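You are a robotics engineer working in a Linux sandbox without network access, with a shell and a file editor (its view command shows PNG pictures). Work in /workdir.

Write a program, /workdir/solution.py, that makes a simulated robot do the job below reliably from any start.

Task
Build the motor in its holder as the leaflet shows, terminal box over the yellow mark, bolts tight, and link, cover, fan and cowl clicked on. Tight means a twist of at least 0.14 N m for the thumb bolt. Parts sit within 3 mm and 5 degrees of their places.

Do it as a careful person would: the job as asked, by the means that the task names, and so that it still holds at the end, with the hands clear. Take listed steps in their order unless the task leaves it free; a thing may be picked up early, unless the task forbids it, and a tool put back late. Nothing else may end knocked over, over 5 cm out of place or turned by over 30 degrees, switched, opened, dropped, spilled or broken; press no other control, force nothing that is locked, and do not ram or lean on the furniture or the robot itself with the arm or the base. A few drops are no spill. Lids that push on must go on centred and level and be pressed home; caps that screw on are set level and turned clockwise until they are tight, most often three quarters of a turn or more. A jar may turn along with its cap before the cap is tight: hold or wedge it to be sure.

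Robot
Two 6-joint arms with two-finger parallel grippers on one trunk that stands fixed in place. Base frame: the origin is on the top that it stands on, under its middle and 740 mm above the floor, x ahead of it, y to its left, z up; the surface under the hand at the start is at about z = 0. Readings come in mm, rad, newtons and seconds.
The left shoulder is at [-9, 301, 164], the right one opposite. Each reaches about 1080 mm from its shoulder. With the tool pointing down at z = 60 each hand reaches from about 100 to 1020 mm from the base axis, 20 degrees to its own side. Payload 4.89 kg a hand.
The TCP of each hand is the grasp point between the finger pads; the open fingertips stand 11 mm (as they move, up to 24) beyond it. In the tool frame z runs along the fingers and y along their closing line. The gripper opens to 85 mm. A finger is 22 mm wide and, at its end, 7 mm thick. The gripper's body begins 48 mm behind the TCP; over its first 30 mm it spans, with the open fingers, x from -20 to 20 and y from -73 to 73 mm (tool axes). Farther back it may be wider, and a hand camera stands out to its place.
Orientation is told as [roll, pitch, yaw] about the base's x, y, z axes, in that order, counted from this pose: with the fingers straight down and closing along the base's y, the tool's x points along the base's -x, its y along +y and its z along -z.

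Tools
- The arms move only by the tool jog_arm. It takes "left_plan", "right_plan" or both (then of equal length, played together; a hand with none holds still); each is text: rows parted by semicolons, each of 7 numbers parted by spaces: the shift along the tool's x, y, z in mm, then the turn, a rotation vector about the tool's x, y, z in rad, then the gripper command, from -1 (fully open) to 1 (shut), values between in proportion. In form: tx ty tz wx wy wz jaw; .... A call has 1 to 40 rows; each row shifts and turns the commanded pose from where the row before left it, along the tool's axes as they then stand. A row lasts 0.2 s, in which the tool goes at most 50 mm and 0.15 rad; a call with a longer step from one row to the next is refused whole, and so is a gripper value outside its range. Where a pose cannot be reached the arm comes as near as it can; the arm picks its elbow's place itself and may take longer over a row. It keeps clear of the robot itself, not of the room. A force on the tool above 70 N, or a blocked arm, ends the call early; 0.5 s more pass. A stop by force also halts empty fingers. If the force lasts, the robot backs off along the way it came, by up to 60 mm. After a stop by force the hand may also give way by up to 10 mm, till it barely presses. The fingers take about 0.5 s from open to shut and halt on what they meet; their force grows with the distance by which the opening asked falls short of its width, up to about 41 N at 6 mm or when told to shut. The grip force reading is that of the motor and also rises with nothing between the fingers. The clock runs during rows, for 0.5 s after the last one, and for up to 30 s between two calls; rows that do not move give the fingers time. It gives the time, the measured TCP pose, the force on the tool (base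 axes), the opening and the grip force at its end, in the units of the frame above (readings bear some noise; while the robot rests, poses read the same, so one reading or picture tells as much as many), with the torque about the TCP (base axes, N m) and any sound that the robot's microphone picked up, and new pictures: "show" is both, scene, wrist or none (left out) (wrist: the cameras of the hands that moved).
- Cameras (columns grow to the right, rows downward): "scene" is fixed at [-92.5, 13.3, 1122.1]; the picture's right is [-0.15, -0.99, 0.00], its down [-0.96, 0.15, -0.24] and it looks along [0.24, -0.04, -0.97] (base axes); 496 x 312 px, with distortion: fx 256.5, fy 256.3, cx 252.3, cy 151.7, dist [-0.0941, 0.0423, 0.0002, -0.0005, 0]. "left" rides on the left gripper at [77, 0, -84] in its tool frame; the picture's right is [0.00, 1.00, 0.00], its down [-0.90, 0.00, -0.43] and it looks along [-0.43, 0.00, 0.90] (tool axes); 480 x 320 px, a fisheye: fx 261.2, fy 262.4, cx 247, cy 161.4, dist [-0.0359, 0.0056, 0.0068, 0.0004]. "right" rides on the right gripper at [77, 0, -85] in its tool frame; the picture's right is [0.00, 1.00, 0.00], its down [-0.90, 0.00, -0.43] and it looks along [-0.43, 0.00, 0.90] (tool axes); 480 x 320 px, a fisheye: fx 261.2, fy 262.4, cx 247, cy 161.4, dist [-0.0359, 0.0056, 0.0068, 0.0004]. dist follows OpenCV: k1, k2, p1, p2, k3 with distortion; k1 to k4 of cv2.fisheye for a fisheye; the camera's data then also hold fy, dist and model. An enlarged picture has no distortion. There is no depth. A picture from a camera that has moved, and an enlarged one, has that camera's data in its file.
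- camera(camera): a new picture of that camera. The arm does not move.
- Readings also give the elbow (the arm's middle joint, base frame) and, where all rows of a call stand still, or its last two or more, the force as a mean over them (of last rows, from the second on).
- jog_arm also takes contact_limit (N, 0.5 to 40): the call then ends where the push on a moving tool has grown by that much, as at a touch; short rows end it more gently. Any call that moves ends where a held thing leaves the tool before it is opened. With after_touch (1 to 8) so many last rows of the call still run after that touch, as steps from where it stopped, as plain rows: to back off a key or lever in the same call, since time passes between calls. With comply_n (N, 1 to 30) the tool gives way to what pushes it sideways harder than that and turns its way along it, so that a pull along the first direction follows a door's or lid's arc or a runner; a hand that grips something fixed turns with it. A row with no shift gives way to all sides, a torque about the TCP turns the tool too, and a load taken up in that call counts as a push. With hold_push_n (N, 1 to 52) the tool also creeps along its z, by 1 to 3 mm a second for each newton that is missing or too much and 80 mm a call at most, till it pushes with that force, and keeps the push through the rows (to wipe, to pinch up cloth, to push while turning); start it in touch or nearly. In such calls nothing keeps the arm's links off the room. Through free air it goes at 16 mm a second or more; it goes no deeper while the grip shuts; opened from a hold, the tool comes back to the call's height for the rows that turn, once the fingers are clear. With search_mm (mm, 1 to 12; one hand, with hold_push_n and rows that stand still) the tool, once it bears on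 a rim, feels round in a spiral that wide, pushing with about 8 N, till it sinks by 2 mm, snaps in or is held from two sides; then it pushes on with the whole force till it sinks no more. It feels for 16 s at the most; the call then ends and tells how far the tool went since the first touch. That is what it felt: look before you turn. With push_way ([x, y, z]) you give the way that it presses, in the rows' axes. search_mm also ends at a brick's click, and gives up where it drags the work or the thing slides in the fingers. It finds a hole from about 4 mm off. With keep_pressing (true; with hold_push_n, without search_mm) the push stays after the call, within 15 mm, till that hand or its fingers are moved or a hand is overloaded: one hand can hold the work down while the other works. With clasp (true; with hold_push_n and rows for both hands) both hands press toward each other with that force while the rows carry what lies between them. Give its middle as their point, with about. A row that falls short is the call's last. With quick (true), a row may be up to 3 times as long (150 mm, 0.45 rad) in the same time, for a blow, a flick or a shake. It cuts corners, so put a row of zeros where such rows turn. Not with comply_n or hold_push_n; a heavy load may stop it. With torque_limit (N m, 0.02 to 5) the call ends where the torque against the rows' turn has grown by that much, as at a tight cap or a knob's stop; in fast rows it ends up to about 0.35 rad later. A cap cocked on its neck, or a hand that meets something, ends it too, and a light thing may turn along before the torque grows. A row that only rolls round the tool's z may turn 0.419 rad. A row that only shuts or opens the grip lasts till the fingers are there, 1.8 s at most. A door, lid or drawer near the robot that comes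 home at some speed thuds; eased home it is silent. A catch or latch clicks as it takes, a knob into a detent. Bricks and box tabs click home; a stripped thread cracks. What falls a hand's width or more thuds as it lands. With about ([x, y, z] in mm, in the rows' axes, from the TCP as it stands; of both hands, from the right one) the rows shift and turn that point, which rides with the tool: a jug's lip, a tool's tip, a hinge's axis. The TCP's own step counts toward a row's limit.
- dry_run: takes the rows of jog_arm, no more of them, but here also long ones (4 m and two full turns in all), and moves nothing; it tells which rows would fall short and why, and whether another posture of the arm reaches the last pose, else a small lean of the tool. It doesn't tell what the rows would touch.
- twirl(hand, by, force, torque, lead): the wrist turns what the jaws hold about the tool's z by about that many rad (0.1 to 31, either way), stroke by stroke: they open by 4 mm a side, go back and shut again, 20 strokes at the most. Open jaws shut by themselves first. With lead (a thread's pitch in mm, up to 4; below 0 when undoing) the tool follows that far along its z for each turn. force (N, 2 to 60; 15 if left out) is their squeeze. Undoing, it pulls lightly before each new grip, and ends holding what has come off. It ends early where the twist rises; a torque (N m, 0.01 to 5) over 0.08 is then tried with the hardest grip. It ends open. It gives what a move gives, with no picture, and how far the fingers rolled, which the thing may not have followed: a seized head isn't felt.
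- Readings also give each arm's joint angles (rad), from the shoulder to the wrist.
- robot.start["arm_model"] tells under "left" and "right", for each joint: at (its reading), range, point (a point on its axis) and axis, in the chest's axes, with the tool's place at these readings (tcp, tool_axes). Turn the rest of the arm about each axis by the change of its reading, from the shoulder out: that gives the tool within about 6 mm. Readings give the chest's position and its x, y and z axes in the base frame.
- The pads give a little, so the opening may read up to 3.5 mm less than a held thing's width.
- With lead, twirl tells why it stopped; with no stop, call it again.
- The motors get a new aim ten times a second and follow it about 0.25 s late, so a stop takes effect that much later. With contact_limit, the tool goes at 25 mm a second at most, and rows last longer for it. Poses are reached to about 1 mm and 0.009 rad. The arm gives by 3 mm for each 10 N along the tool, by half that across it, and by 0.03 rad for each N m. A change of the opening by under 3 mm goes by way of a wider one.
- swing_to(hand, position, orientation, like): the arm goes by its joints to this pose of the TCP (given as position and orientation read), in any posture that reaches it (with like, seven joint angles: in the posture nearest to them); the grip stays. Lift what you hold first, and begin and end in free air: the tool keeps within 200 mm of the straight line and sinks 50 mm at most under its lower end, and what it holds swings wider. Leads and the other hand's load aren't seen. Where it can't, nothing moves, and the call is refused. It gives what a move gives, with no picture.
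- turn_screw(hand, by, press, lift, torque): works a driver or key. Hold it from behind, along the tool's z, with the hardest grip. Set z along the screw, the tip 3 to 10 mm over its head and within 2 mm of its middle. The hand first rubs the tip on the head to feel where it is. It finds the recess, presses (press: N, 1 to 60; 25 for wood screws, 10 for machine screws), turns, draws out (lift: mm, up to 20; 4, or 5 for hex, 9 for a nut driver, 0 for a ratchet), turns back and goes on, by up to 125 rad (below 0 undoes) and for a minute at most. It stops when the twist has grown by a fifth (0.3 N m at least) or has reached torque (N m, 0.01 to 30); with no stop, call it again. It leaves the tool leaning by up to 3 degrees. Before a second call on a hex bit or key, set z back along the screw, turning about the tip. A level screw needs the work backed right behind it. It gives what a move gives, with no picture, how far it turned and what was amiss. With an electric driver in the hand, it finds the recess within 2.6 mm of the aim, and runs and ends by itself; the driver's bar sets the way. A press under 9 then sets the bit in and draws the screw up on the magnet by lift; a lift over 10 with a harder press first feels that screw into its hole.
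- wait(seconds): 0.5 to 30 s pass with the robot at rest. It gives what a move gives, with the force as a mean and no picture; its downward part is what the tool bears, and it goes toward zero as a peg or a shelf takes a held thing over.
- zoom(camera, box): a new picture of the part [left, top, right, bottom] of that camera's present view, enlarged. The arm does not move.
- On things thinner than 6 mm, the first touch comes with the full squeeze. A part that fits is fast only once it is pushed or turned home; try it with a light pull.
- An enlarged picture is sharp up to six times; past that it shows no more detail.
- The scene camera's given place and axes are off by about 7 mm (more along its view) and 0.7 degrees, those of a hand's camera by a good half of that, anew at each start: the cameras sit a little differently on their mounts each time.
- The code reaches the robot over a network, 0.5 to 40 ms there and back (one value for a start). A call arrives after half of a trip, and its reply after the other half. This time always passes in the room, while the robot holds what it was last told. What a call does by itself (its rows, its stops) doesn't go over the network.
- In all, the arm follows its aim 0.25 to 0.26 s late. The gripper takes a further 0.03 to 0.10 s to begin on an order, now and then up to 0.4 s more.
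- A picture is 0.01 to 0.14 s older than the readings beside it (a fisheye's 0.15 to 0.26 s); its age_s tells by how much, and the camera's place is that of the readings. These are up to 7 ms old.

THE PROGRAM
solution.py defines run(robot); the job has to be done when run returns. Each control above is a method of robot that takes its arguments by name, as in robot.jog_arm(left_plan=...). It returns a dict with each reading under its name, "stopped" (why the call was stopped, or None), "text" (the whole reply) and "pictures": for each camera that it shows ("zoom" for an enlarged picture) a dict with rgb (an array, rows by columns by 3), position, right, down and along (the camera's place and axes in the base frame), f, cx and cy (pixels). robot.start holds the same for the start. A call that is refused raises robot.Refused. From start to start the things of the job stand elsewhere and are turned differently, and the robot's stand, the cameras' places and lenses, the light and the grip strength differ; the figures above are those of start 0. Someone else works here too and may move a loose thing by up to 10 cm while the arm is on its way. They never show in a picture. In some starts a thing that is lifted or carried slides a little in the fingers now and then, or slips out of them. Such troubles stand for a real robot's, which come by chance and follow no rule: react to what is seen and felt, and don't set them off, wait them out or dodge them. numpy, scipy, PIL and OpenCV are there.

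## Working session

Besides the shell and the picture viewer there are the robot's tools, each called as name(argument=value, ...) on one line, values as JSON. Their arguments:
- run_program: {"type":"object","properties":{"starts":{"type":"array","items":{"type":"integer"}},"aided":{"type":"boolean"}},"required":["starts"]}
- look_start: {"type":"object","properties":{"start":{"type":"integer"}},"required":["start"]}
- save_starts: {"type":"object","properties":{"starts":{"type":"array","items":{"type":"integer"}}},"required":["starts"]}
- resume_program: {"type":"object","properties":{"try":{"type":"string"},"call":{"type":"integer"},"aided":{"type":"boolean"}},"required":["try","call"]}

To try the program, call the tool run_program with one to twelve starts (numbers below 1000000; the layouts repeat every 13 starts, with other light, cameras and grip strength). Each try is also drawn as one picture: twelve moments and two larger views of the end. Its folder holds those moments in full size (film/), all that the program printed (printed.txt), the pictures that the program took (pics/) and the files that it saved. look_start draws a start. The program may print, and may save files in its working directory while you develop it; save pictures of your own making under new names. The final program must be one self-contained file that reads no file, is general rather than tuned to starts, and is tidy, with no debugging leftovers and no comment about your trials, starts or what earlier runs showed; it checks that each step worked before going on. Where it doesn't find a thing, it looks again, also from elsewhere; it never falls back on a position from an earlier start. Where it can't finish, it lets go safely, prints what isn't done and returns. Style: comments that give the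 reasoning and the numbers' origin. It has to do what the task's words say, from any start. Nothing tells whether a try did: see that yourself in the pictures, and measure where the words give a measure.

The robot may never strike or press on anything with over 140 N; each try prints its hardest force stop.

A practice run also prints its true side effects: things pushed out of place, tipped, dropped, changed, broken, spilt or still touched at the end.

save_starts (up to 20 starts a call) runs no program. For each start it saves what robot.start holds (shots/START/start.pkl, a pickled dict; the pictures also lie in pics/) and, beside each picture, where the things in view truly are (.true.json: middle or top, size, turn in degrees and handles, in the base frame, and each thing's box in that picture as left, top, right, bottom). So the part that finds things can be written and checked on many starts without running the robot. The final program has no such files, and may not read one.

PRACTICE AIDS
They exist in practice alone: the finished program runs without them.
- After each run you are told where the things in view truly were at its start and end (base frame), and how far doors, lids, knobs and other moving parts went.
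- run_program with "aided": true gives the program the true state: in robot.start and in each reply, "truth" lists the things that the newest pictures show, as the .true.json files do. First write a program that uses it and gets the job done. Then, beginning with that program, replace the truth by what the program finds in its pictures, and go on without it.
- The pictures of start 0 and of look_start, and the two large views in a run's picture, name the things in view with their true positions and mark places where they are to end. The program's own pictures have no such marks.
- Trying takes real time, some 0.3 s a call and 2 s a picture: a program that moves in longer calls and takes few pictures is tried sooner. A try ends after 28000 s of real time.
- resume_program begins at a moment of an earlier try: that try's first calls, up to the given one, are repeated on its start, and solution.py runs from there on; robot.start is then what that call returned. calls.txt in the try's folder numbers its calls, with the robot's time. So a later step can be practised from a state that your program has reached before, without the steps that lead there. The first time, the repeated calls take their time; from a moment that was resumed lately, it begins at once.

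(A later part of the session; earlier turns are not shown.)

```bash
cd /workdir; cat src/c_vision.py
```

```text
# ---------------------------------------------------------------------------
# Pictures, and fitting the edges of a known shape to them
# ---------------------------------------------------------------------------

# The hand camera in the tool frame as its data give it; the true mount is calibrated.
MOUNT = np.array([[0, -0.90278, -0.43010, 77.0], [1, 0, 0, 0],
                  [0, -0.43010, 0.90278, -84.6], [0, 0, 0, 1]])


def tone(colours):
    """The root of the colours, so that edges in dark and in bright places count alike."""
    return 16 * np.sqrt(colours + 4)


def edge_tensor(image):
    gy, gx = np.gradient(tone(image), axis=(0, 1))
    return np.dstack([(gx * gx).sum(2), 2 * (gx * gy).sum(2), (gy * gy).sum(2)])


def edginess(tensor, nx, ny):
    """Near 1 where an edge is well over the grain and within some 15 degrees of this normal."""
    across = tensor @ np.float32([nx * nx, nx * ny, ny * ny])
    return across / (across + 12 * (tensor[..., 0] + tensor[..., 2] - across) + 9)


def likeness(colours, paint):
    """How well colours fit a paint, from 0 to 1. Ratios stand up to the cameras' exposure."""
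    r, g, b = np.moveaxis(colours, -1, 0) + 4
    tint = np.maximum(r, b) / np.minimum(r, b)
    measure, none, full = {'red': (r / g, 1.15, 1.4), 'blue': (b / r, 1.2, 1.6),
                           'yellow': (np.minimum(r, g) / b, 1.25, 1.5),
                           'grey': (tint, 1.7, 1.45), 'black': (g * tint, 130, 90)}[paint]
    return np.clip((measure - none) / (full - none), 0, 1)


class View:
    """An enlarged picture of a hand camera. The tool's place comes from the readings, its axes
    from the camera's data, which tell them ten times finer."""

    def __init__(self, picture, position, mount, opening):
        self.picture, self.mount, self.opening = picture, mount, opening
        self.image = cv2.GaussianBlur(np.asarray(picture['rgb'], np.float32), (0, 0), 0.8)
        axes = np.eye(4)
        axes[:3, :3] = np.transpose([picture[k] for k in ('right', 'down', 'along')])
        self.tool = nudge(np.r_[position, as_vector(axes @ inv(MOUNT))[3:]])
        self.tensor = edge_tensor(cv2.GaussianBlur(self.image, (0, 0), 1.0))
        self.brightness = np.median(self.image)
        self.earlier = None     # the first view from the same place, if it is kept

    @property
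    def camera(self):
        return self.tool @ self.mount

    def pixels(self, points):
        """Where points, given in the camera's frame, lie in the picture."""
        p = self.picture
        return points[..., :2] / np.maximum(points[..., 2:], 1.0) * p['f'] + [p['cx'], p['cy']]

    def project(self, points):
        return self.pixels(apply(inv(self.camera), points))

    def inside(self, uv, margin=2):
        rows, columns = self.image.shape[:2]
        return np.all((uv > margin) & (uv < [columns - 1 - margin, rows - 1 - margin]), axis=-1)

    def colours(self, uv):
        """Bilinear samples of the picture."""
        rows, columns = self.image.shape[:2]
        uv = np.clip(uv, 0, [columns - 1.001, rows - 1.001])
        i, j = uv[..., 1].astype(int), uv[..., 0].astype(int)
        a, b = (uv[..., 1] - i)[..., None], (uv[..., 0] - j)[..., None]
        im = self.image
        return ((1 - a) * ((1 - b) * im[i, j] + b * im[i, j + 1])
                + a * ((1 - b) * im[i + 1, j] + b * im[i + 1, j + 1]))

    def unhidden(self, points):
        """Which points, given in the base frame, the hand itself does not hide."""
        half, tip = self.opening / 2, tip_reach(self.opening)
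        hand = [box(0, 0, 42, 80, -90, -46)]
        for s in (-1, 1):
            hand += [box(0, s * (half + 3.5), 24, 9, tip - 40, tip + 1),
                     box(0, s * (half + 9), 20, 14, tip - 45, tip - 14),
                     box(0, s * (half + 17), 38, 36, tip - 80, tip - 37)]
        return ~hidden(hand, apply(inv(self.tool), points), self.mount[:3, 3])


SQUARE = np.array([(-1, -1), (1, -1), (1, 1), (-1, 1)]) / 2


def box(x, y, length, width, z0, z1):
    return 'box', np.array([x - length / 2, y - width / 2, z0]), np.array([x + length / 2, y + width / 2, z1])


def drum(x, y, radius, z0, z1):
    return ('drum',) + box(x, y, 2 * radius, 2 * radius, z0, z1)[1:]


def corners(kind, low, high):
    """Points round the two ends of a solid."""
    ring = arc(1, 0, count=16)[:, :2] if kind == 'drum' else list(itertools.product((-1, 0, 1), repeat=2))
    return np.array([(low + high) / 2 + (high - low) / 2 * [x, y, z] for x, y in ring for z in (-1, 1)])


def hidden(solids, points, eye):
    """Which points have one of the solids between them and the eye. Drums count as open at the
    top for what sits inside them."""
    ray = unit(eye - points) + 1e-9
    covered = np.zeros(len(points), bool)
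    for kind, low, high in solids:
        low, high = low + 0.15, high - 0.15      # a solid does not hide its own edges
        t0, t1 = (low - points) / ray, (high - points) / ray
        enter, leave = np.minimum(t0, t1).max(1), np.maximum(t0, t1).min(1)
        if kind == 'drum':
            offset, level = (points - (low + high) / 2)[:, :2], (ray[:, :2] ** 2).sum(1)
            middle = -(offset * ray[:, :2]).sum(1) / level
            chord = middle ** 2 - ((offset ** 2).sum(1) - ((high - low)[0] / 2) ** 2) / level
            half = np.sqrt(np.maximum(chord, 0))
            enter, leave = np.maximum(enter, middle - half), np.minimum(leave, middle + half)
            leave[(enter < 0) & (leave == t1[:, 2])] = 0
        covered |= leave > np.maximum(enter, 0)
    return covered


def arc(radius, z, x=0.0, y=0.0, start=0.0, end=360.0, count=48):
    """Edge samples along a level circle: each is a point and the stretch of edge it stands for."""
    step = (end - start) * DEG / count
    a = start * DEG + step * (np.arange(count) + 0.5)
    c, s = radius * np.cos(a), radius * np.sin(a)
    return np.c_[x + c, y + s, z + 0 * a, -s * step, c * step, 0 * a]


def line(a, b, count=8):
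    a, b = np.array(a, float), np.array(b, float)
    return np.c_[a + np.linspace(0.12, 0.88, count)[:, None] * (b - a), np.tile((b - a) / count, (count, 1))]


def rectangle(x, y, length, width, z, count=8):
    ends = SQUARE * [length, width] + [x, y]
    return np.vstack([line((*ends[k - 1], z), (*ends[k], z), count) for k in range(4)])


class Shape:
    """What a thing looks like: its sharp edges, those that show only from beneath, the solids that
    it fills, the drums whose flanks show, and for each paint, the main one first, some spots of it.
    It repeats after period degrees (0: it is round)."""

    def __init__(self, period, paints, edges, solids, flanks=(), beneath=()):
        self.period, self.paints = period, {paint: spots[:, :3] for paint, spots in paints.items()}
        self.edges, self.solids, self.flanks = np.vstack([*beneath, *edges]), list(solids), list(flanks)
        self.beneath = slice(sum(map(len, beneath)))
        self.corners = np.vstack([corners(*solid) for solid in solids])
        self.radius, self.height = norm(self.corners[:, :2]).max(), self.edges[:, 2].max()
        self.middle, self.extent = np.array([0, 0, self.height / 2]), norm(self.corners).max()

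    def top(self, T):
        return apply(T, np.r_[self.corners, self.edges[:, :3]])[:, 2].max()

    def bottom(self, T):
        return -self.top(DOWN @ T)

    def resting(self, R):
        """The thing turned by R, on the table with its middle over the origin."""
        return pose(*-apply(R, self.middle)[:2], -self.bottom(R)) @ R

    def turnings(self, T, step):
        """T turned about the vertical through the middle, to each yaw that looks different."""
        pivot = pose(*apply(T, self.middle))
        period = 360 if tilt_of(T) > 20 * DEG else self.period
        return [pivot @ pose(yaw=yaw * DEG) @ inv(pivot) @ T
                for yaw in range(-period // 2, period // 2 or 1, step)]

    def lookalikes(self, T):
        """T, and the quarter and half turns from it that leave the thing's outline much the same."""
        size = np.r_[np.ptp(self.corners[:, :2], axis=0), self.height]
        turns = Rotation.create_group('O') if self.period else Rotation.create_group('C2', 'X')
        return [T @ pose(*self.middle) @ nudge(np.r_[0, 0, 0, turn.as_rotvec()]) @ pose(*-self.middle)
                for turn in turns if np.abs(np.abs(turn.apply(size)) - size).max() < 6.5]

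    def room(self, T, balls):
        """The least distance between the balls and the thing at T."""
        points, least = apply(inv(T), balls[:, :3]), np.inf
        for kind, low, high in self.solids:
            outside = np.maximum(low - points, points - high)
            if kind == 'drum':
                outside[:, 0] = norm((points - (low + high) / 2)[:, :2]) - (high - low)[0] / 2
                outside[:, 1] = 0
            least = min(least, (norm(np.maximum(outside, 0)) - balls[:, 3]).min())
        return least

    def painted(self, views, T):
        """How well the pictures show the thing's paints at T, from 0 to 1."""
        return np.mean([likeness(view.colours(view.project(apply(T, spots))), paint).mean()
                        for view in views for paint, spots in self.paints.items()])

    def hides(self, T, points, view):
        return hidden(self.solids, apply(inv(T), points), apply(inv(T), view.camera[:3, 3]))

    def samples(self, eye):
        found = [self.edges]
        for _, low, high in self.flanks:
            middle, radius = (low + high)[:2] / 2, (high[0] - low[0]) / 2
            to_eye = eye[:2] - middle
            spread = np.arccos(min(radius / (norm(to_eye) + 1e-9), 1.0))
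            for a in np.arctan2(to_eye[1], to_eye[0]) + np.array([-spread, spread]):
                at = middle + radius * np.array([np.cos(a), np.sin(a)])
                found.append(line((*at, low[2]), (*at, high[2]), max(10, int(high[2] - low[2]) // 3)))
        return np.vstack(found)

    def facing(self, samples, eye):
        """Which samples the thing itself does not hide."""
        shows = ~hidden(self.solids, samples[:, :3], eye)
        shows[self.beneath] = unit(eye - samples[self.beneath, :3])[:, 2] < -0.15
        return shows

    def showing(self, view, T, others):
        """The share of the edges on its near side that are in the picture and not hidden."""
        eye = apply(inv(T), view.camera[:3, 3])
        return self.drawn(view, T, others)[2].sum() / max(self.facing(self.samples(eye), eye).sum(), 1)

    def evidence(self, view, T, others):
        """The length (mm) of the edges that the picture confirms, less what chance would give."""
        uv, normal, shows = self.drawn(view, T, others)
        eye = apply(inv(T), view.camera[:3, 3])
        s = self.samples(eye)[shows]
        offset, weight = nearest_edges(view, uv[shows], normal[shows], 2.5)
        return norm(np.cross(s[:, 3:], unit(eye - s[:, :3]))) @ (weight * np.exp(-(offset / 1.8) ** 2) - 0.35)

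    def drawn(self, view, T, others=None):
        """Pixels and normals of the edge samples with the thing at T, and which of them show
        (worked out only if the other things, pairs of shape and pose, are given)."""
        to_camera = inv(view.camera) @ T
        eye = inv(to_camera)[:3, 3]
        s = self.samples(eye)
        uv = view.pixels(apply(to_camera, s[:, :3]))
        if others is None:
            return uv, None, None
        tangent = unit(view.pixels(apply(to_camera, s[:, :3] + 0.1 * s[:, 3:])) - uv)
        points = apply(T, s[:, :3])
        shows = view.inside(uv) & self.facing(s, eye) & view.unhidden(points)
        for shape, at in others:
            shows &= ~shape.hides(at, points, view)
        return uv, tangent[:, ::-1] * [1, -1], shows


def edge_profiles(view, uv, normal, reach):
    """Edge strength along each normal, every half pixel."""
    steps = np.arange(-np.ceil(reach) - 1.5, np.ceil(reach) + 1.75, 0.5)
    grid = uv[:, None] + steps[:, None] * normal[:, None]
    along = normal[:, None, ::-1] * [1, -1]
    profile = tone(sum(view.colours(grid + k * along) for k in (-1.5, 0, 1.5)) / 3)
    return steps[1:-1], norm(profile[:, 2:] - profile[:, :-2])


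def nearest_edges(view, uv, normal, reach):
    """For each sample the offset (pixels) of the likeliest edge within reach, and its weight."""
    steps, g = edge_profiles(view, uv, normal, reach)
    before, at, after, steps = g[:, :-2], g[:, 1:-1], g[:, 2:], steps[1:-1]
    weight = at ** 2 / (at ** 2 + 4.0 ** 2)      # the grain of a plain surface gives about 1
    merit = ((at >= before) & (at > after)) * np.sqrt(at) * weight * np.exp(-(steps / reach) ** 2)
    best = np.arange(len(uv)), merit.argmax(1)
    curve = np.minimum(before[best] - 2 * at[best] + after[best], -1e-6)
    offset = steps[best[1]] + np.clip(0.25 * (before[best] - after[best]) / curve, -0.5, 0.5)
    return offset, weight[best] * (merit[best] > 0)


def fit_edges(views, draw, spread, reaches, start=None):
    """Gauss-Newton on parameters x, with a prior of this spread about zero, so that the edges
    of draw(x, view, full) meet those of the pictures. Gives x and the share of edges met."""
    spread = np.array(spread, float)
    x = np.zeros(len(spread)) if start is None else np.array(start, float)
    for reach in reaches:
        matches = []
        for view in views:
            uv, normal, shows = draw(x, view, True)
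            offset, weight = nearest_edges(view, uv[shows], normal[shows], reach)
            slopes = [((draw(x + step, view, False)[0] - uv) * normal).sum(1)[shows] / 1e-3
                      for step in np.diag(spread) * 1e-3]
            matches.append(np.c_[offset, weight, np.transpose(slopes)])
        matches = np.vstack(matches)
        offset, weight, J = matches[:, 0], matches[:, 1], matches[:, 2:]
        change = np.zeros(len(x))
        for scale in (reach, reach / 2, reach / 4, reach / 4):
            # The samples of an edge err together, so all of them count as four measurements.
            w = 4 / max(len(weight), 20) * weight / (1 + ((offset - J @ change) / scale) ** 2) ** 2
            change = np.linalg.solve((J.T * w) @ J + np.eye(len(x)), (J.T * w) @ offset - x / spread)
        x = x + change * spread
    met = weight * (np.abs(offset - J @ change) < 1.2)
    return x, met.sum() / max(len(met), 20 * len(views))


def likely_shifts(view, uv, normal, reach):
    """Slide the drawn edges over the picture by up to reach pixels: the best (score, shift)s."""
    r = int(reach)
    tensor = np.pad(view.tensor, ((r, r), (r, r), (0, 0)))
    total = np.zeros((2 * r + 1, 2 * r + 1), np.float32)
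    for (j, i), (nx, ny) in zip(np.round(uv).astype(int), normal):
        total += edginess(tensor[i:i + 2 * r + 1, j:j + 2 * r + 1], nx, ny)
    rows, columns = np.nonzero(total == cv2.dilate(total, np.ones((7, 7))))
    best = np.argsort(-total[rows, columns])[:2]
    return [(total[i, j] / max(len(uv), 20), np.array([j - r, i - r]))
            for i, j in zip(rows[best], columns[best])]


def locate(views, shape, guesses, reach, spread, others=()):
    """The pose that fits the pictures best, within reach (mm) of one of the guesses, and the share
    of its edges met. spread: how far x, y, z and the turns about them may change, in base axes."""
    spread = np.maximum(spread, 1e-5)

    def varied(T, x):
        pivot = pose(*apply(T, shape.middle))
        return pivot @ nudge(x) @ inv(pivot) @ T

    starts = []
    for T in guesses:
        at, slopes, shifts = apply(T, shape.edges[:, :3].mean(0)), [], []
        for view in views:
            uv, normal, shows = shape.drawn(view, T, others)
            slopes.append((view.project(at + np.eye(3)) - view.project(at)).T)
            pixels = min(reach * norm(slopes[-1]).max() + 2, 100)
            shifts.append(likely_shifts(view, uv[shows], normal[shows], pixels))
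        to_move = spread[:3, None] * np.linalg.pinv(np.vstack(slopes) * spread[:3], 0.01)
        for choice in itertools.product(*shifts):
            shift = np.concatenate([shift for _, shift in choice])
            left_over = norm(np.vstack(slopes) @ to_move @ shift - shift)
            starts.append((sum(score for score, _ in choice) - left_over / 100, pose(*to_move @ shift) @ T))
    fits = []
    for _, T in sorted(starts, key=lambda s: -s[0])[:4]:
        def draw(x, v, full):
            return shape.drawn(v, varied(T, x), others if full else None)
        x, share = fit_edges(views, draw, spread, (8, 6, 4, 3, 2.5))
        fits.append((varied(T, x), share))
    return max(fits, key=lambda fit: fit[1] + 0.3 * shape.painted(views, fit[0]))


def candidates(view, middle, radius, shape, rest, cell=1.25):
    """The likeliest (score, pose)s of a shape that rests like this within radius of middle.
    The picture is redrawn as plans of the table at several heights. In such a plan a level edge
    has its true shape wherever it lies, so the shape can be slid over the whole of it."""
    steps = np.arange(-radius, radius, cell)
    grid = np.dstack(np.meshgrid(middle[0] + steps, middle[1] + steps))
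    n, border = len(steps), 100

    @functools.cache
    def plan(z):
        uv = view.project(np.dstack([grid, np.full((n, n), z)]))
        image = cv2.remap(view.image, np.float32(uv), None, cv2.INTER_LINEAR)
        seen = np.float32(view.inside(uv, 3))
        return image, edge_tensor(image) * seen[..., None], seen

    @functools.cache
    def layer(z, what):
        """The evidence at a height for a paint, or for an edge with its normal at this angle."""
        image, tensor, seen = plan(z)
        if isinstance(what, str):
            return np.pad(likeness(image, what) * seen, border)
        edges = edginess(tensor, np.cos(what * DEG), np.sin(what * DEG))
        return np.pad(edges - 0.7 * cv2.blur(edges, (15, 15)), border)      # clutter counts for less

    def mean(points, whats):
        cells = np.round(points[:, :2] / cell).astype(int) + border
        return sum(layer(3 * round(z / 3), what)[i:i + n, j:j + n]
                   for (j, i), z, what in zip(cells, points[:, 2], whats)) / len(points)

    eye = apply(inv(rest), [0, 0, 1e4])
    samples = shape.samples(eye)
    level = samples[shape.facing(samples, eye) & (np.abs(unit(samples[:, 3:]) @ rest[2, :3]) < 0.55)]
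    paint, spots = next(iter(shape.paints.items()))
    poses, scores = shape.turnings(rest, 10), []
    for T in poses:
        tangents = level[:, 3:] @ T[:2, :3].T
        normals = np.degrees(np.arctan2(tangents[:, 0], -tangents[:, 1]))
        edges = mean(apply(T, level[:, :3]), np.round(normals / 15) % 12 * 15)
        scores.append(edges * (mean(apply(T, spots), itertools.repeat(paint)) + 0.1))
    best, which = np.max(scores, axis=0), np.argmax(scores, axis=0)
    peaks = np.argwhere((best == cv2.dilate(best, np.ones((21, 21)))) & (best > 0.05))
    peaks = sorted(map(tuple, peaks), key=lambda peak: -best[peak])[:8]
    return [(best[peak], pose(*grid[peak]) @ poses[which[peak]]) for peak in peaks]
```

```bash
cd /workdir; cat src/d_parts.py
```

```text
# ---------------------------------------------------------------------------
# The kit. Sizes are measured in enlarged pictures. Each part's frame has its origin under its
# middle, z up, x along the ears and the terminal box (or the yellow mark) toward -y.
# ---------------------------------------------------------------------------

BOLT_X, SOCKET_Y = 40.0, -41.2


def eared_edges(z, hole):
    """The outline of a 56 mm disc with its two drilled ears."""
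    edges = [arc(28, z, 0, 0, 20, 160, 20), arc(28, z, 0, 0, 200, 340, 20)]
    for s in (-1, 1):
        edges += [arc(8, z, s * BOLT_X, 0, -90 * s, 180 - 90 * s, 10), arc(hole, z, s * BOLT_X, count=12)]
        edges += [line((s * 28, y, z), (s * BOLT_X, y, z), 5) for y in (-8, 8)]
    return edges


def eared_solids(z):
    return [drum(0, 0, 28, 0, z), box(0, 0, 2 * BOLT_X, 16, 0, z),
            drum(-BOLT_X, 0, 8, 0, z), drum(BOLT_X, 0, 8, 0, z)]


def turned(paints, edges, *steps, beneath=()):
    """A round part from its edges and its steps (radius, z0, z1)."""
    solids = [drum(0, 0, *step) for step in steps]
    return Shape(0, paints, edges, solids, solids, beneath)


def prism_edges(ends, z0, z1):
    return ([line((*ends[k - 1], z), (*ends[k], z), 10) for k in range(len(ends)) for z in (z0, z1)]
            + [line((*end, z0), (*end, z1), 6) for end in ends])


def block_edges(length, width, z0, z1):
    return prism_edges(SQUARE * [length, width], z0, z1)


def rack(length, width, height):
    return Shape(180, {}, block_edges(length, width, 0, height), [box(0, 0, length, width, 0, height)])


PINS = [drum(i * 40.1, j * 12.6, 4, 7, 54) for i in (-1, 1) for j in (-1, 1)]
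HOLDER = Shape(360, {'yellow': rectangle(0, -49.1, 54, 12, 7.5, 4)},
               [rectangle(0, -49.1, 60.3, 18.25, 7.5, 16), rectangle(0, -4.15, 139.8, 108.6, 7.2),
                arc(30.1, 37.4), arc(19.3, 36.4)],
               [drum(0, 0, 30.1, 0, 36.4), box(0, -4.15, 139.8, 108.6, 0, 7.2)] + PINS, PINS)
BLOCK = rack(150, 50, 34)       # the rotor and the bolts stand in this
PLATE = rack(150, 60, 5)        # the bearings and the sleeve lie on this
# The leaflet, y running up the sheet from its lower edge: its border, the lines between the lower
# panels, and the dark last panel. The solid takes in its stand and a margin.
LEAFLET = Shape(360, {'grey': line((-200, 4, 0), (200, 4, 0))},
                [line((-270, y, 0), (270, y, 0), 30) for y in (0, 89, 176)]
                + [line((x, -15, 0), (x, 190, 0), 10) for x in (-210, -122, -41, 41, 122, 210)]
                + [rectangle(161, 40, 74, 56, 0, 6)], [box(0, 162, 436, 340, -12, 0)])
DRIVE_SHIELD = Shape(180, {'blue': arc(25.7, 14, count=16)},
                     eared_edges(13.1, 3.05) + [arc(23.3, 16.3), arc(21.0, 16.3), arc(17.5, 18),
                                                arc(14.25, 18), arc(5.73, 12.4, count=24)],
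                     eared_solids(12.4), beneath=eared_edges(4.9, 3.1) + [arc(18, 0), arc(5.65, 0, count=24)])
BEARING = turned({'red': arc(9.1, 8, count=16)},
                 [arc(13, 7.4), arc(11.1, 8), arc(7.2, 8), arc(5.35, 7.4, count=24)], (13, 0, 7.4))
STATOR = Shape(360, {'yellow': np.r_[arc(26.2, 40, count=12), line((-4, -48.8, 25), (4, -48.8, 25), 4)]},
               eared_edges(40, 3.6) + [arc(24.5, 40), rectangle(0, SOCKET_Y, 25, 19, 25),
                                       rectangle(0, -48.8, 10.1, 2.75, 25, 4)],
               eared_solids(40) + [box(0, SOCKET_Y, 25, 19, 10, 25), box(0, SOCKET_Y, 30, 24, 10, 18)],
               beneath=eared_edges(0, 3.6) + [arc(24.5, 0), rectangle(0, SOCKET_Y, 30, 24, 10, 16)])
LINK = Shape(360, {'red': np.vstack([line((x, -5, 15), (x, 2, 15), 4) for x in (-8, 8)]),
                   'yellow': line((-4, -6.5, 19), (4, -6.5, 19), 4), 'black': line((-6, 0, 2), (6, 0, 2), 4)},
             block_edges(21.7, 15.9, 6, 19.7) + [rectangle(0, -6, 10.1, 3.8, 20.1)]
             + [line((x, -8.1, 6), (x, -8.1, 20)) for x in (-5.05, 5.05)]
             + prism_edges([(-7.3, -5), (7.3, -5), (9.5, 5), (-9.5, 5)], 0.7, 6.3),
             [box(0, 0, 21.7, 15.9, 6, 19.7), box(0, 0, 14.6, 10, 0.7, 6)])
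# The seam under the cover's top tells which way up it lies.
COVER = Shape(180, {'black': rectangle(0, 0, 20, 12, 17, 4)},
              block_edges(29.9, 24, 0, 24.5) + [rectangle(0, 0, 29.9, 24, 22.4, 10)],
              [box(0, 0, 29.9, 24, 0, 24.5)], beneath=[rectangle(0, 0, 26, 20, 0, 10)])
# Little but the step near its top tells the rotor's ends apart, so that edge counts eight times.
ROTOR = turned({'grey': arc(11, 58, count=16)},
               [arc(3, 108, count=20), arc(4, 107, count=16), arc(5, 92.6, count=32) * [1, 1, 1, 8, 8, 8],
                arc(15.9, 63), arc(15.9, 45), arc(7, 42, count=32), arc(4.96, 1, count=16), arc(4, 0, count=20)],
               (3.95, 92.6, 107), (4.96, 63, 92.6), (15.9, 45, 63), (4.96, 1, 42))
SLEEVE = turned({'yellow': arc(6.7, 8, count=16)}, [arc(8, 10), arc(5.9, 10), arc(8, 0, count=24)], (8, 0, 10),
                beneath=[arc(5.9, 0)])
REAR_SHIELD = Shape(180, {'grey': arc(14, 20, count=16)},
                    eared_edges(19.9, 3.4) + [arc(25.1, 25), arc(22.3, 25.8), arc(5.7, 20.2, count=24)],
                    eared_solids(19.9) + [drum(0, 0, 25, 20, 25)],
                    beneath=eared_edges(10.7, 3.5)[2:] + [arc(28, 4.3), arc(23.2, 0), arc(20.75, 0),
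                                                          arc(17.5, 7.1), arc(14.35, 7.1)])
BOLT = turned({'black': arc(5, 72, count=12)}, [arc(9.6, 77), arc(9.75, 65.1), arc(6, 61, count=24)],
              (9.85, 65.1, 77), (2.9, 0, 61))
FAN = Shape(0, {'grey': arc(6, 18, count=12)}, [arc(7.5, 18), arc(4.25, 18, count=32), arc(21.5, 2)],
            [drum(0, 0, 7.5, 0, 18), drum(0, 0, 21.5, 0, 2)], [drum(0, 0, 7.5, 10, 18)],
            beneath=[arc(21.5, 0), arc(4.25, 0, count=24)])
COWL = turned({'blue': np.r_[arc(24.8, 22, count=12), arc(4, 22, count=4)]},
              [arc(27.95, 25), arc(9, 25, count=24), arc(21.65, 25), arc(27.95, 0)], (27.95, 0, 25),
              beneath=[arc(26, 0), arc(9, 23, count=24)])


class Part:
    """One step of the leaflet.

    floor: the height at which the part is laid out; seat: its place in the holder's frame;
    host: the part that guides it; entry: how far above the seat the fit begins;
    grips, under: how it can be held from above and, when it lies overturned, from beneath;
    drop: how far it slides on by itself, since the fingers cannot follow it to its seat;
    click: it has to click home; topples: pitch and roll (degrees) at which it may lie after a fall."""

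    def __init__(self, name, shape, floor, seat, host, entry, grips, topples, under=None, drop=0, click=False):
        self.name, self.shape, self.floor = name, shape, floor
        self.seat, self.host, self.entry = pose(*seat), host, entry
        self.grips, self.topples, self.under, self.drop, self.click = grips, topples, under, drop, click
        self.place = None           # where it was last seen
        self.leads = []             # if that is in doubt: where to look for it
        self.dead_ends = []         # points where it was looked for in vain
        self.tried = []             # (arm, turn) of the grips tried on it
        self.goes = 0
        self.play = None            # once fitted: the move from its ideal seat to where it sits

    def rests(self, disturbed):
        """The poses in which it may be resting with its middle over the origin."""
        return [pose(z=self.floor)] + [self.shape.resting(pose(pitch=pitch * DEG, roll=roll * DEG))
                                       for pitch, roll in self.topples if disturbed]

    def misled(self, T):
        return sum(norm(apply(T, self.shape.middle) - point) < 30 for point in self.dead_ends)

    def overturned(self):
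        return self.under is not None and tilt_of(self.place) > 125 * DEG

    def grip(self, turn, lean):
        """The tool's pose in the part's frame. It leans about the fingers' closing line, which
        lowers one corner of the 22 mm wide tips. To make up for that it grips higher, except on
        a part with a long guide, which can be let go earlier. Square to the part's axis, the tips
        go 8 mm past it."""
        widths, height = self.under if self.overturned() else self.grips
        if abs(lean) == 90:
            tips = pose(0, 0, height + 3, turn * DEG, lean * DEG) @ pose(z=-8) @ DOWN
        elif self.overturned():
            tips = pose(0, 0, height, turn * DEG, lean * DEG)
        else:
            height += 11 * abs(np.sin(lean * DEG)) * (self.entry < 40)
            tips = pose(0, 0, height, turn * DEG, lean * DEG) @ DOWN
        return tips @ pose(z=-tip_reach(widths[turn]))

    def balls(self):
        """The part as small balls in its own frame."""
        return np.c_[self.shape.corners, np.ones(len(self.shape.corners))]


# widths: what the fingers hold at each turn of the hand on the part (degrees);
# tips: the height on the part to which the fingertips come.
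Grips = collections.namedtuple('Grips', 'widths tips')


def leaflet_steps():
    def all_round(width, tips):
        return Grips(dict.fromkeys(range(0, 360, 30), width), tips)

    def square(width, length, tips):
        return Grips({0: width, 90: length, 180: width, 270: length}, tips)

    def between_ears(tips, turns=(0, 30, 150, 180, 210, 330)):
        return Grips(dict.fromkeys(turns, 56), tips)

    aslant = 45, 135, 225, 315      # leaves room for a second hand, gripping across the first
    flat, side, back = [(0, 0)], [(90, 0)], [(180, 0)]
    sides = [(90, 0), (0, 90), (-90, 0), (0, -90)]
    drive = Part('drive shield', DRIVE_SHIELD, 0, (0, 0, 34), None, 22, between_ears(4.5), back,
                 between_ears(12, aslant))
    stator = Part('stator', STATOR, 0, (0, 0, 48), drive, 7, between_ears(27.5), back, between_ears(9, aslant))
    rotor = Part('rotor', ROTOR, 4, (0, 0, 14), stator, 48, all_round(10, 75), side)
    rear = Part('rear shield', REAR_SHIELD, 0, (0, 0, 85), stator, 38, between_ears(7), back,
                between_ears(15, aslant))
    return [drive,
            Part('first bearing', BEARING, 13, (0, 0, 48), drive, 5, all_round(26, 0.5), flat, drop=3.5),
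            stator,
            Part('link', LINK, 0, (0, SOCKET_Y, 67), stator, 6, square(16, 22, 9), sides + back,
                 square(16, 22, 12.5), click=True),
            Part('cover', COVER, 0, (0, SOCKET_Y, 66), stator, 21, square(24, 30, 6), sides[:2] + back,
                 square(24, 30, 15), click=True),
            rotor,
            # The sleeve's plinth is as wide as the sleeve: a lower grip would lift the rack with it.
            Part('sleeve', SLEEVE, 13, (0, 0, 78), rotor, 45, all_round(16, 2), flat + side, drop=4),
            Part('second bearing', BEARING, 13, (0, 0, 88), rotor, 35, all_round(26, -2), flat, drop=2),
            rear,
            Part('first bolt', BOLT, 4, (-BOLT_X, 0, 47), rear, 59, all_round(20, 64), [(84, 0)]),
            Part('second bolt', BOLT, 4, (BOLT_X, 0, 47), rear, 59, all_round(20, 64), [(84, 0)]),
            Part('fan', FAN, 0, (0, 0, 106), rear, 17, all_round(15, 10.5), back + [(150, 0)],
                 all_round(43, 8), click=True),
            Part('cowl', COWL, 0, (0, 0, 104.5), rear, 22, all_round(56, 6), side + back,
                 all_round(56, 16), click=True)]
```

```bash
cd /workdir; cat src/e_bench.py
```

```text
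# ---------------------------------------------------------------------------
# The bench: where things are, and how the hands get about among them
# ---------------------------------------------------------------------------

STEP_BACK = pose(-40, 0, -30)       # a second stand for the camera: it turns what is seen by 14 degrees


class Bench:
    """The arms stand too close together to work at once: one works, the other is parked."""

    def __init__(self, robot):
        self.robot = robot
        readings = dict(robot.start)
        self.arms = [Arm(robot, side, readings) for side in ('right', 'left')]
        self.arm = None
        self.parts = leaflet_steps()
        self.holder, self.leaflet, self.racks = None, None, {}
        self.station_xs = itertools.cycle((190, 190, 230, 190, 170))
        self.first_views, self.laid_out = {}, []        # what the first survey saw, to compare with
        self.disturbed = set()      # shapes that have fallen or been moved, and so may lie anyhow

    def things(self, without=None):
        fixtures = [(HOLDER, self.holder), (LEAFLET, self.leaflet), *self.racks.items()]
        parts = [(p.shape, p.place) for p in self.parts if p is not without]
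        return [(shape, T) for shape, T in fixtures + parts if T is not None]

    def other(self, arm):
        return self.arms[arm is self.arms[0]]

    def around(self, arm):
        """The rest of the robot while this arm works."""
        other = self.other(arm)
        return np.vstack([MAST, other.balls(other.parking_way()[-1])])

    def room(self, balls, without=None, most=20.0):
        """The distance between the balls and the nearest thing, as far as it matters."""
        return min([shape.room(at, balls) for shape, at in self.things(without)
                    if (norm(balls[:, :3] - at[:3, 3]) - balls[:, 3]).min() < shape.extent + most] + [most])

    # Getting about

    def take(self, arm):
        """Make this the working arm."""
        if arm is self.arm:
            return
        other = self.other(arm)
        if self.arm:
            self.travel(self.station(other, 0))
        else:
            for each in self.arms:      # the hands start over the leaflet, which is 265 mm high
                each.move(at_height(each.aim, 420))
        other.move(*other.parking_way())
        parked, self.arm = self.arm is not None, arm
        arm.move(*(arm.parking_way()[::-1] if parked else []), self.station(arm, 0))

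    def station(self, arm, number, x=190):
        """Poses to look over the table from. The arm's own shoulder hides the table at its foot,
        so it looks at the middle (0) and at the other arm's side (1)."""
        return pose(x, arm.sign * (130 - 340 * number), 420, -arm.sign * 90 * DEG) @ DOWN

    def route(self, goal, load=None):
        """Up, across and down to the goal, no higher than need be, and by way of the open middle
        of the table if the robot is in the way. load: a part and its pose in the tool frame."""
        arm, around = self.arm, self.around(self.arm)
        hand, part = hand_balls(arm.opening if load is None else arm.width()), None
        if load:
            part, held = load
            hand = np.vstack([hand, moved_balls(held, part.balls())])
        ends = arm.aim, goal
        vias = sorted(itertools.product((170, 240, 310), (-200, -100, 0, 100, 200)),
                      key=lambda via: sum(norm(T[:2, 3] - via) for T in ends))
        for slack, via in itertools.product((0, 15), [None] + vias):
            for z in range(100, 320, 20):
                way = [at_height(T, max(z, T[2, 3])) for T in ends]
                needed = min([20] + [arm.clearance(T, hand, around) - 2 for T in way]) - slack
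                if via:
                    way[1:1] = [pose(*(via - T[:2, 3])) @ T for T in way]
                poses = way[:1] + arm.path(way[1:], 15, 0.2, way[0])
                if needed < -40 or any(arm.clearance(T, hand, around) < needed for T in poses[::2]):
                    break
                if all(self.room(arm.outer_balls(T, hand), part) > 11 for T in poses):
                    return way + [goal]
        raise Trouble('the %s arm has no free way' % arm.side)

    def can_travel(self, goal, *onward):
        try:
            return self.arm.can_go(self.route(goal) + list(onward))
        except Trouble:
            return False

    def travel(self, goal, load=None):
        self.arm.move(*self.route(goal, load), step=30 if load else 45)

    # Looking

    def look(self, at, radius):
        """An enlarged picture of what lies within radius of a point."""
        arm, camera = self.arm, self.robot.start['pictures'][self.arm.side]
        ray = apply(inv(arm.measured() @ arm.mount), at)
        off_axis = np.arctan2(norm(ray[:2]), ray[2])        # in a fisheye, pixels go by the angle
        middle = [camera['cx'], camera['cy']] + camera['f'] * off_axis * unit(ray[:2])
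        half = max(36, camera['f'] * np.arctan(radius / norm(ray)))     # smaller boxes get no sharper
        middle = np.clip(middle, half, np.shape(camera['rgb'])[1::-1] - np.array(half))
        reply = self.robot.zoom(camera=arm.side, box=[int(c) for c in np.r_[middle - half, middle + half]])
        return View(reply['pictures']['zoom'], arm.read('position'), arm.mount, arm.width())

    def stands(self, arm, at):
        """Tool poses that look down on a point, in the order of the last joint's angle. Where
        something is in the way, the hand stands to one side or higher."""
        hand, around, found = hand_balls(85), self.around(arm), []

        def free(T):
            return (all(arm.clearance(raised(T, dz), hand, around) > 18 for dz in (0, 60, 120))
                    and self.room(arm.outer_balls(T, hand)) > 15)

        for yaw in range(0, 360, 30):
            over = pose(*at[:2], max(at[2] + 105, 130), yaw * DEG) @ DOWN
            options = (over @ pose(0, aside, -up) for up in range(0, 101, 25) for aside in (0, -55, 55))
            found += itertools.islice((T for T in options if free(T) and free(T @ STEP_BACK)), 1)
        return sorted(found, key=lambda T: arm.coordinates(T)[3])[:10]

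    def look_round(self, at, radius):
        """Four pictures of a place, from different sides and by turns from near and far."""
        stands, views = self.stands(self.arm, at), []
        self.arm.opening = 85
        for i in range(4) if stands else ():
            T = stands[round(i * (len(stands) - 1) / 3)] @ (STEP_BACK if i % 2 else pose())
            if self.can_travel(T):
                self.travel(T)
                views.append(self.look(at, radius))
        if len(views) < 2:
            raise Trouble('the %s arm has no room to look' % self.arm.side)
        return views

    def overview(self, x):
        """Four (picture, middle of what it shows) that cover the table between them."""
        shots = []
        for number in (0, 1):
            self.travel(self.station(self.arm, number, x))
            middles = [[middle_x, self.arm.aim[1, 3] - 60 * self.arm.sign, 0] for middle_x in (70, 310)]
            shots += [(self.look(middle, 200), middle) for middle in middles]
        for i, (view, _) in enumerate(shots):
            view.earlier = self.first_views.setdefault((self.arm, x, i), view)
        return shots

    def survey(self):
        """Look over the whole table with each arm in turn, now and then from somewhat different
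        places, and find all that is not yet fitted."""
        x, first, shots = next(self.station_xs), self.arm or self.arms[0], []
        for arm in first, self.other(first):
            self.take(arm)
            shots += self.overview(x)
            if self.holder is None:     # it scores over 0.6, anything else about 0.3
                holders = [c for view, middle in shots[-4:] for c in candidates(view, middle, 230, HOLDER, pose())]
                self.holder = max(holders + [(0.4, None)], key=lambda c: c[0])[1]
            if self.holder is not None and arm.mount is MOUNT:
                self.calibrate()
                for view, _ in shots[-4:]:
                    view.mount = arm.mount
        if first.mount is MOUNT:
            raise Trouble('the holder was not in view')
        if self.leaflet is None:
            self.find_leaflet([view for view, _ in shots])
        loose = [p for p in self.parts if p.play is None]
        self.assign(loose, {shape: self.sightings(part, shots, 230, shape in self.disturbed)
                            for shape, part in {p.shape: p for p in loose}.items()})
        self.laid_out = self.laid_out or [(p.shape, p.place) for p in loose if p.place is not None]

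    def find_leaflet(self, views):
        """The leaflet leans back behind the holder and faces it. Half of its edges are met where it
        really stands; the hands have to keep off it, and its drawings must not pass for parts."""
        views = [view for view in views if view.inside(view.project(apply(self.holder, [0, 210, 0])), 40)][:4]
        guesses = [self.holder @ pose(x, y, 4, yaw * DEG, roll=55 * DEG)
                   for x in range(-150, 151, 50) for y in range(130, 281, 50) for yaw in range(-24, 25, 3)]
        if views:
            T, share = locate(views, LEAFLET, guesses, 28, [15, 15, 0, 0, 0, 0.03])
            self.leaflet = T if share > 0.3 else None

    def sightings(self, part, shots, radius, disturbed):
        """The (score, pose)s at which the part may be in these pictures, the best first. Neither the
        leaflet nor the mast may pass for it. One that fell is likelier where the table has changed."""
        found = []
        for (view, middle), rest in itertools.product(shots, part.rests(disturbed)):
            for score, T in candidates(view, middle, radius, part.shape, rest):
                at = apply(T, part.shape.middle)
                if self.leaflet is not None and LEAFLET.hides(self.leaflet, [at], view)[0]:
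                    continue
                if gap(ball_chain(at, view.camera[:3, 3], 0, 40), MAST) > 0:
                    found.append((score * (1 + 1.5 * disturbed * self.novelty(part.shape, T, view)), T))
        return sorted(found, key=lambda match: -match[0])

    def novelty(self, shape, T, view):
        """The share of the thing at T that lies where the first picture from the same station was
        different, and not because another part has come or gone there."""
        if view.earlier is None:
            return 0.0
        points = apply(T, np.vstack([*shape.paints.values(), np.outer(np.linspace(0.3, 1.7, 8), shape.middle)]))
        pixels = [(v, v.project(points)) for v in (view, view.earlier)]
        now, then = (tone(v.colours(uv) * 128 / v.brightness) for v, uv in pixels)
        changed = (norm(now - then) > 12) & view.earlier.inside(pixels[1][1])       # bare table stays within 6
        for other, at in self.laid_out + [(p.shape, p.place) for p in self.parts if p.play is not None]:
            changed &= ~other.hides(at, points, view)
        return changed.mean()

    def unclaimed(self, part, T):
        """True if no other thing is known to be where the part's axis would be at T, but a rack
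        that it may stand in."""
        axis = moved_balls(T, ball_chain(0.5 * part.shape.middle, 1.5 * part.shape.middle, 0.5, 4))
        return all(shape in self.racks and tilt_of(T) < 20 * DEG or shape.room(at, axis) > 0
                   for shape, at in self.things(part))

    def assign(self, loose, found):
        """Each part takes its best match that is not claimed. Those that may lie anyhow choose
        last, and so do the plainest shapes. A match counts half for each time it has misled."""
        order = [STATOR, DRIVE_SHIELD, BEARING, SLEEVE, LINK, BOLT, COWL, REAR_SHIELD, FAN, COVER, ROTOR]
        for part in loose:
            part.place = None
        for part in sorted(loose, key=lambda p: (p.shape in self.disturbed, order.index(p.shape))):
            matches = sorted(found[part.shape], key=lambda match: -match[0] / 2 ** part.misled(match[1]))
            if part.shape is ROTOR and BLOCK in self.racks and not part.dead_ends:      # grey on grey, it hardly shows
                matches = [(0.6, pose(*self.racks[BLOCK][:2, 3], part.floor))] + matches
            lift = 8 * (part.shape in self.disturbed)       # it may lie on the holder's base or the plate
            matches = [(score, T) for score, T in matches if score > 0.1 and self.unclaimed(part, raised(T, lift))]
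            part.leads = []
            for _, T in matches:
                if len(part.leads) < 3 and all(norm(apply(T - L, part.shape.middle)) > 50 for L in part.leads):
                    part.leads.append(T)
            if matches:
                score, part.place = matches[0]
                if score > 0.25 and part.shape not in self.disturbed:
                    part.leads = []
            self.infer_racks()

    def infer_racks(self):
        """Each rack lies under the two parts that stand at its ends."""
        for shape, ends, span in (BLOCK, (BOLT, BOLT), 112), (PLATE, (BEARING, SLEEVE), 104):
            for a, b in itertools.product(*([T[:2, 3] for s, T in self.things() if s is end] for end in ends)):
                if abs(norm(b - a) - span) < 15:
                    self.racks.setdefault(shape, pose(*(a + b) / 2, 0, np.arctan2(*(b - a)[::-1])))

    def calibrate(self):
        """The camera sits up to 5 mm off its given place, and the fits forgive about 1 mm. Seen
        from several sides the holder must stand in one place: that gives mount and holder."""
        seen = []
        for view in self.look_round(apply(self.holder, [0, -4, 25]), 90):
            guesses = [self.holder @ pose(yaw=yaw * DEG, z=z) for yaw in range(-8, 9, 2) for z in (-3, 3)]
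            T, share = locate([view], HOLDER, guesses, 18, [20, 20, 20, 0.1, 0.1, 0.2])
            if share > 0.4:
                seen.append((view, *HOLDER.drawn(view, T, ())))
        if len(seen) < 3:
            raise Trouble('the holder was not made out from close by')

        def misfit(x):
            errors = [x[:6] / [3, 3, 3, 0.007, 0.007, 0.007]]       # the mounts' stated scatter
            for view, uv, normal, shows in seen:
                view.mount = MOUNT @ nudge(x[:6])
                drawn = HOLDER.drawn(view, self.holder @ pose(x[6], x[7], 0, x[8]))[0]
                errors.append(((drawn - uv) * normal).sum(1)[shows] / 3)
            return np.concatenate(errors)

        x = least_squares(misfit, np.zeros(9), x_scale='jac').x
        self.arm.mount, self.holder = MOUNT @ nudge(x[:6]), self.holder @ pose(x[6], x[7], 0, x[8])
```

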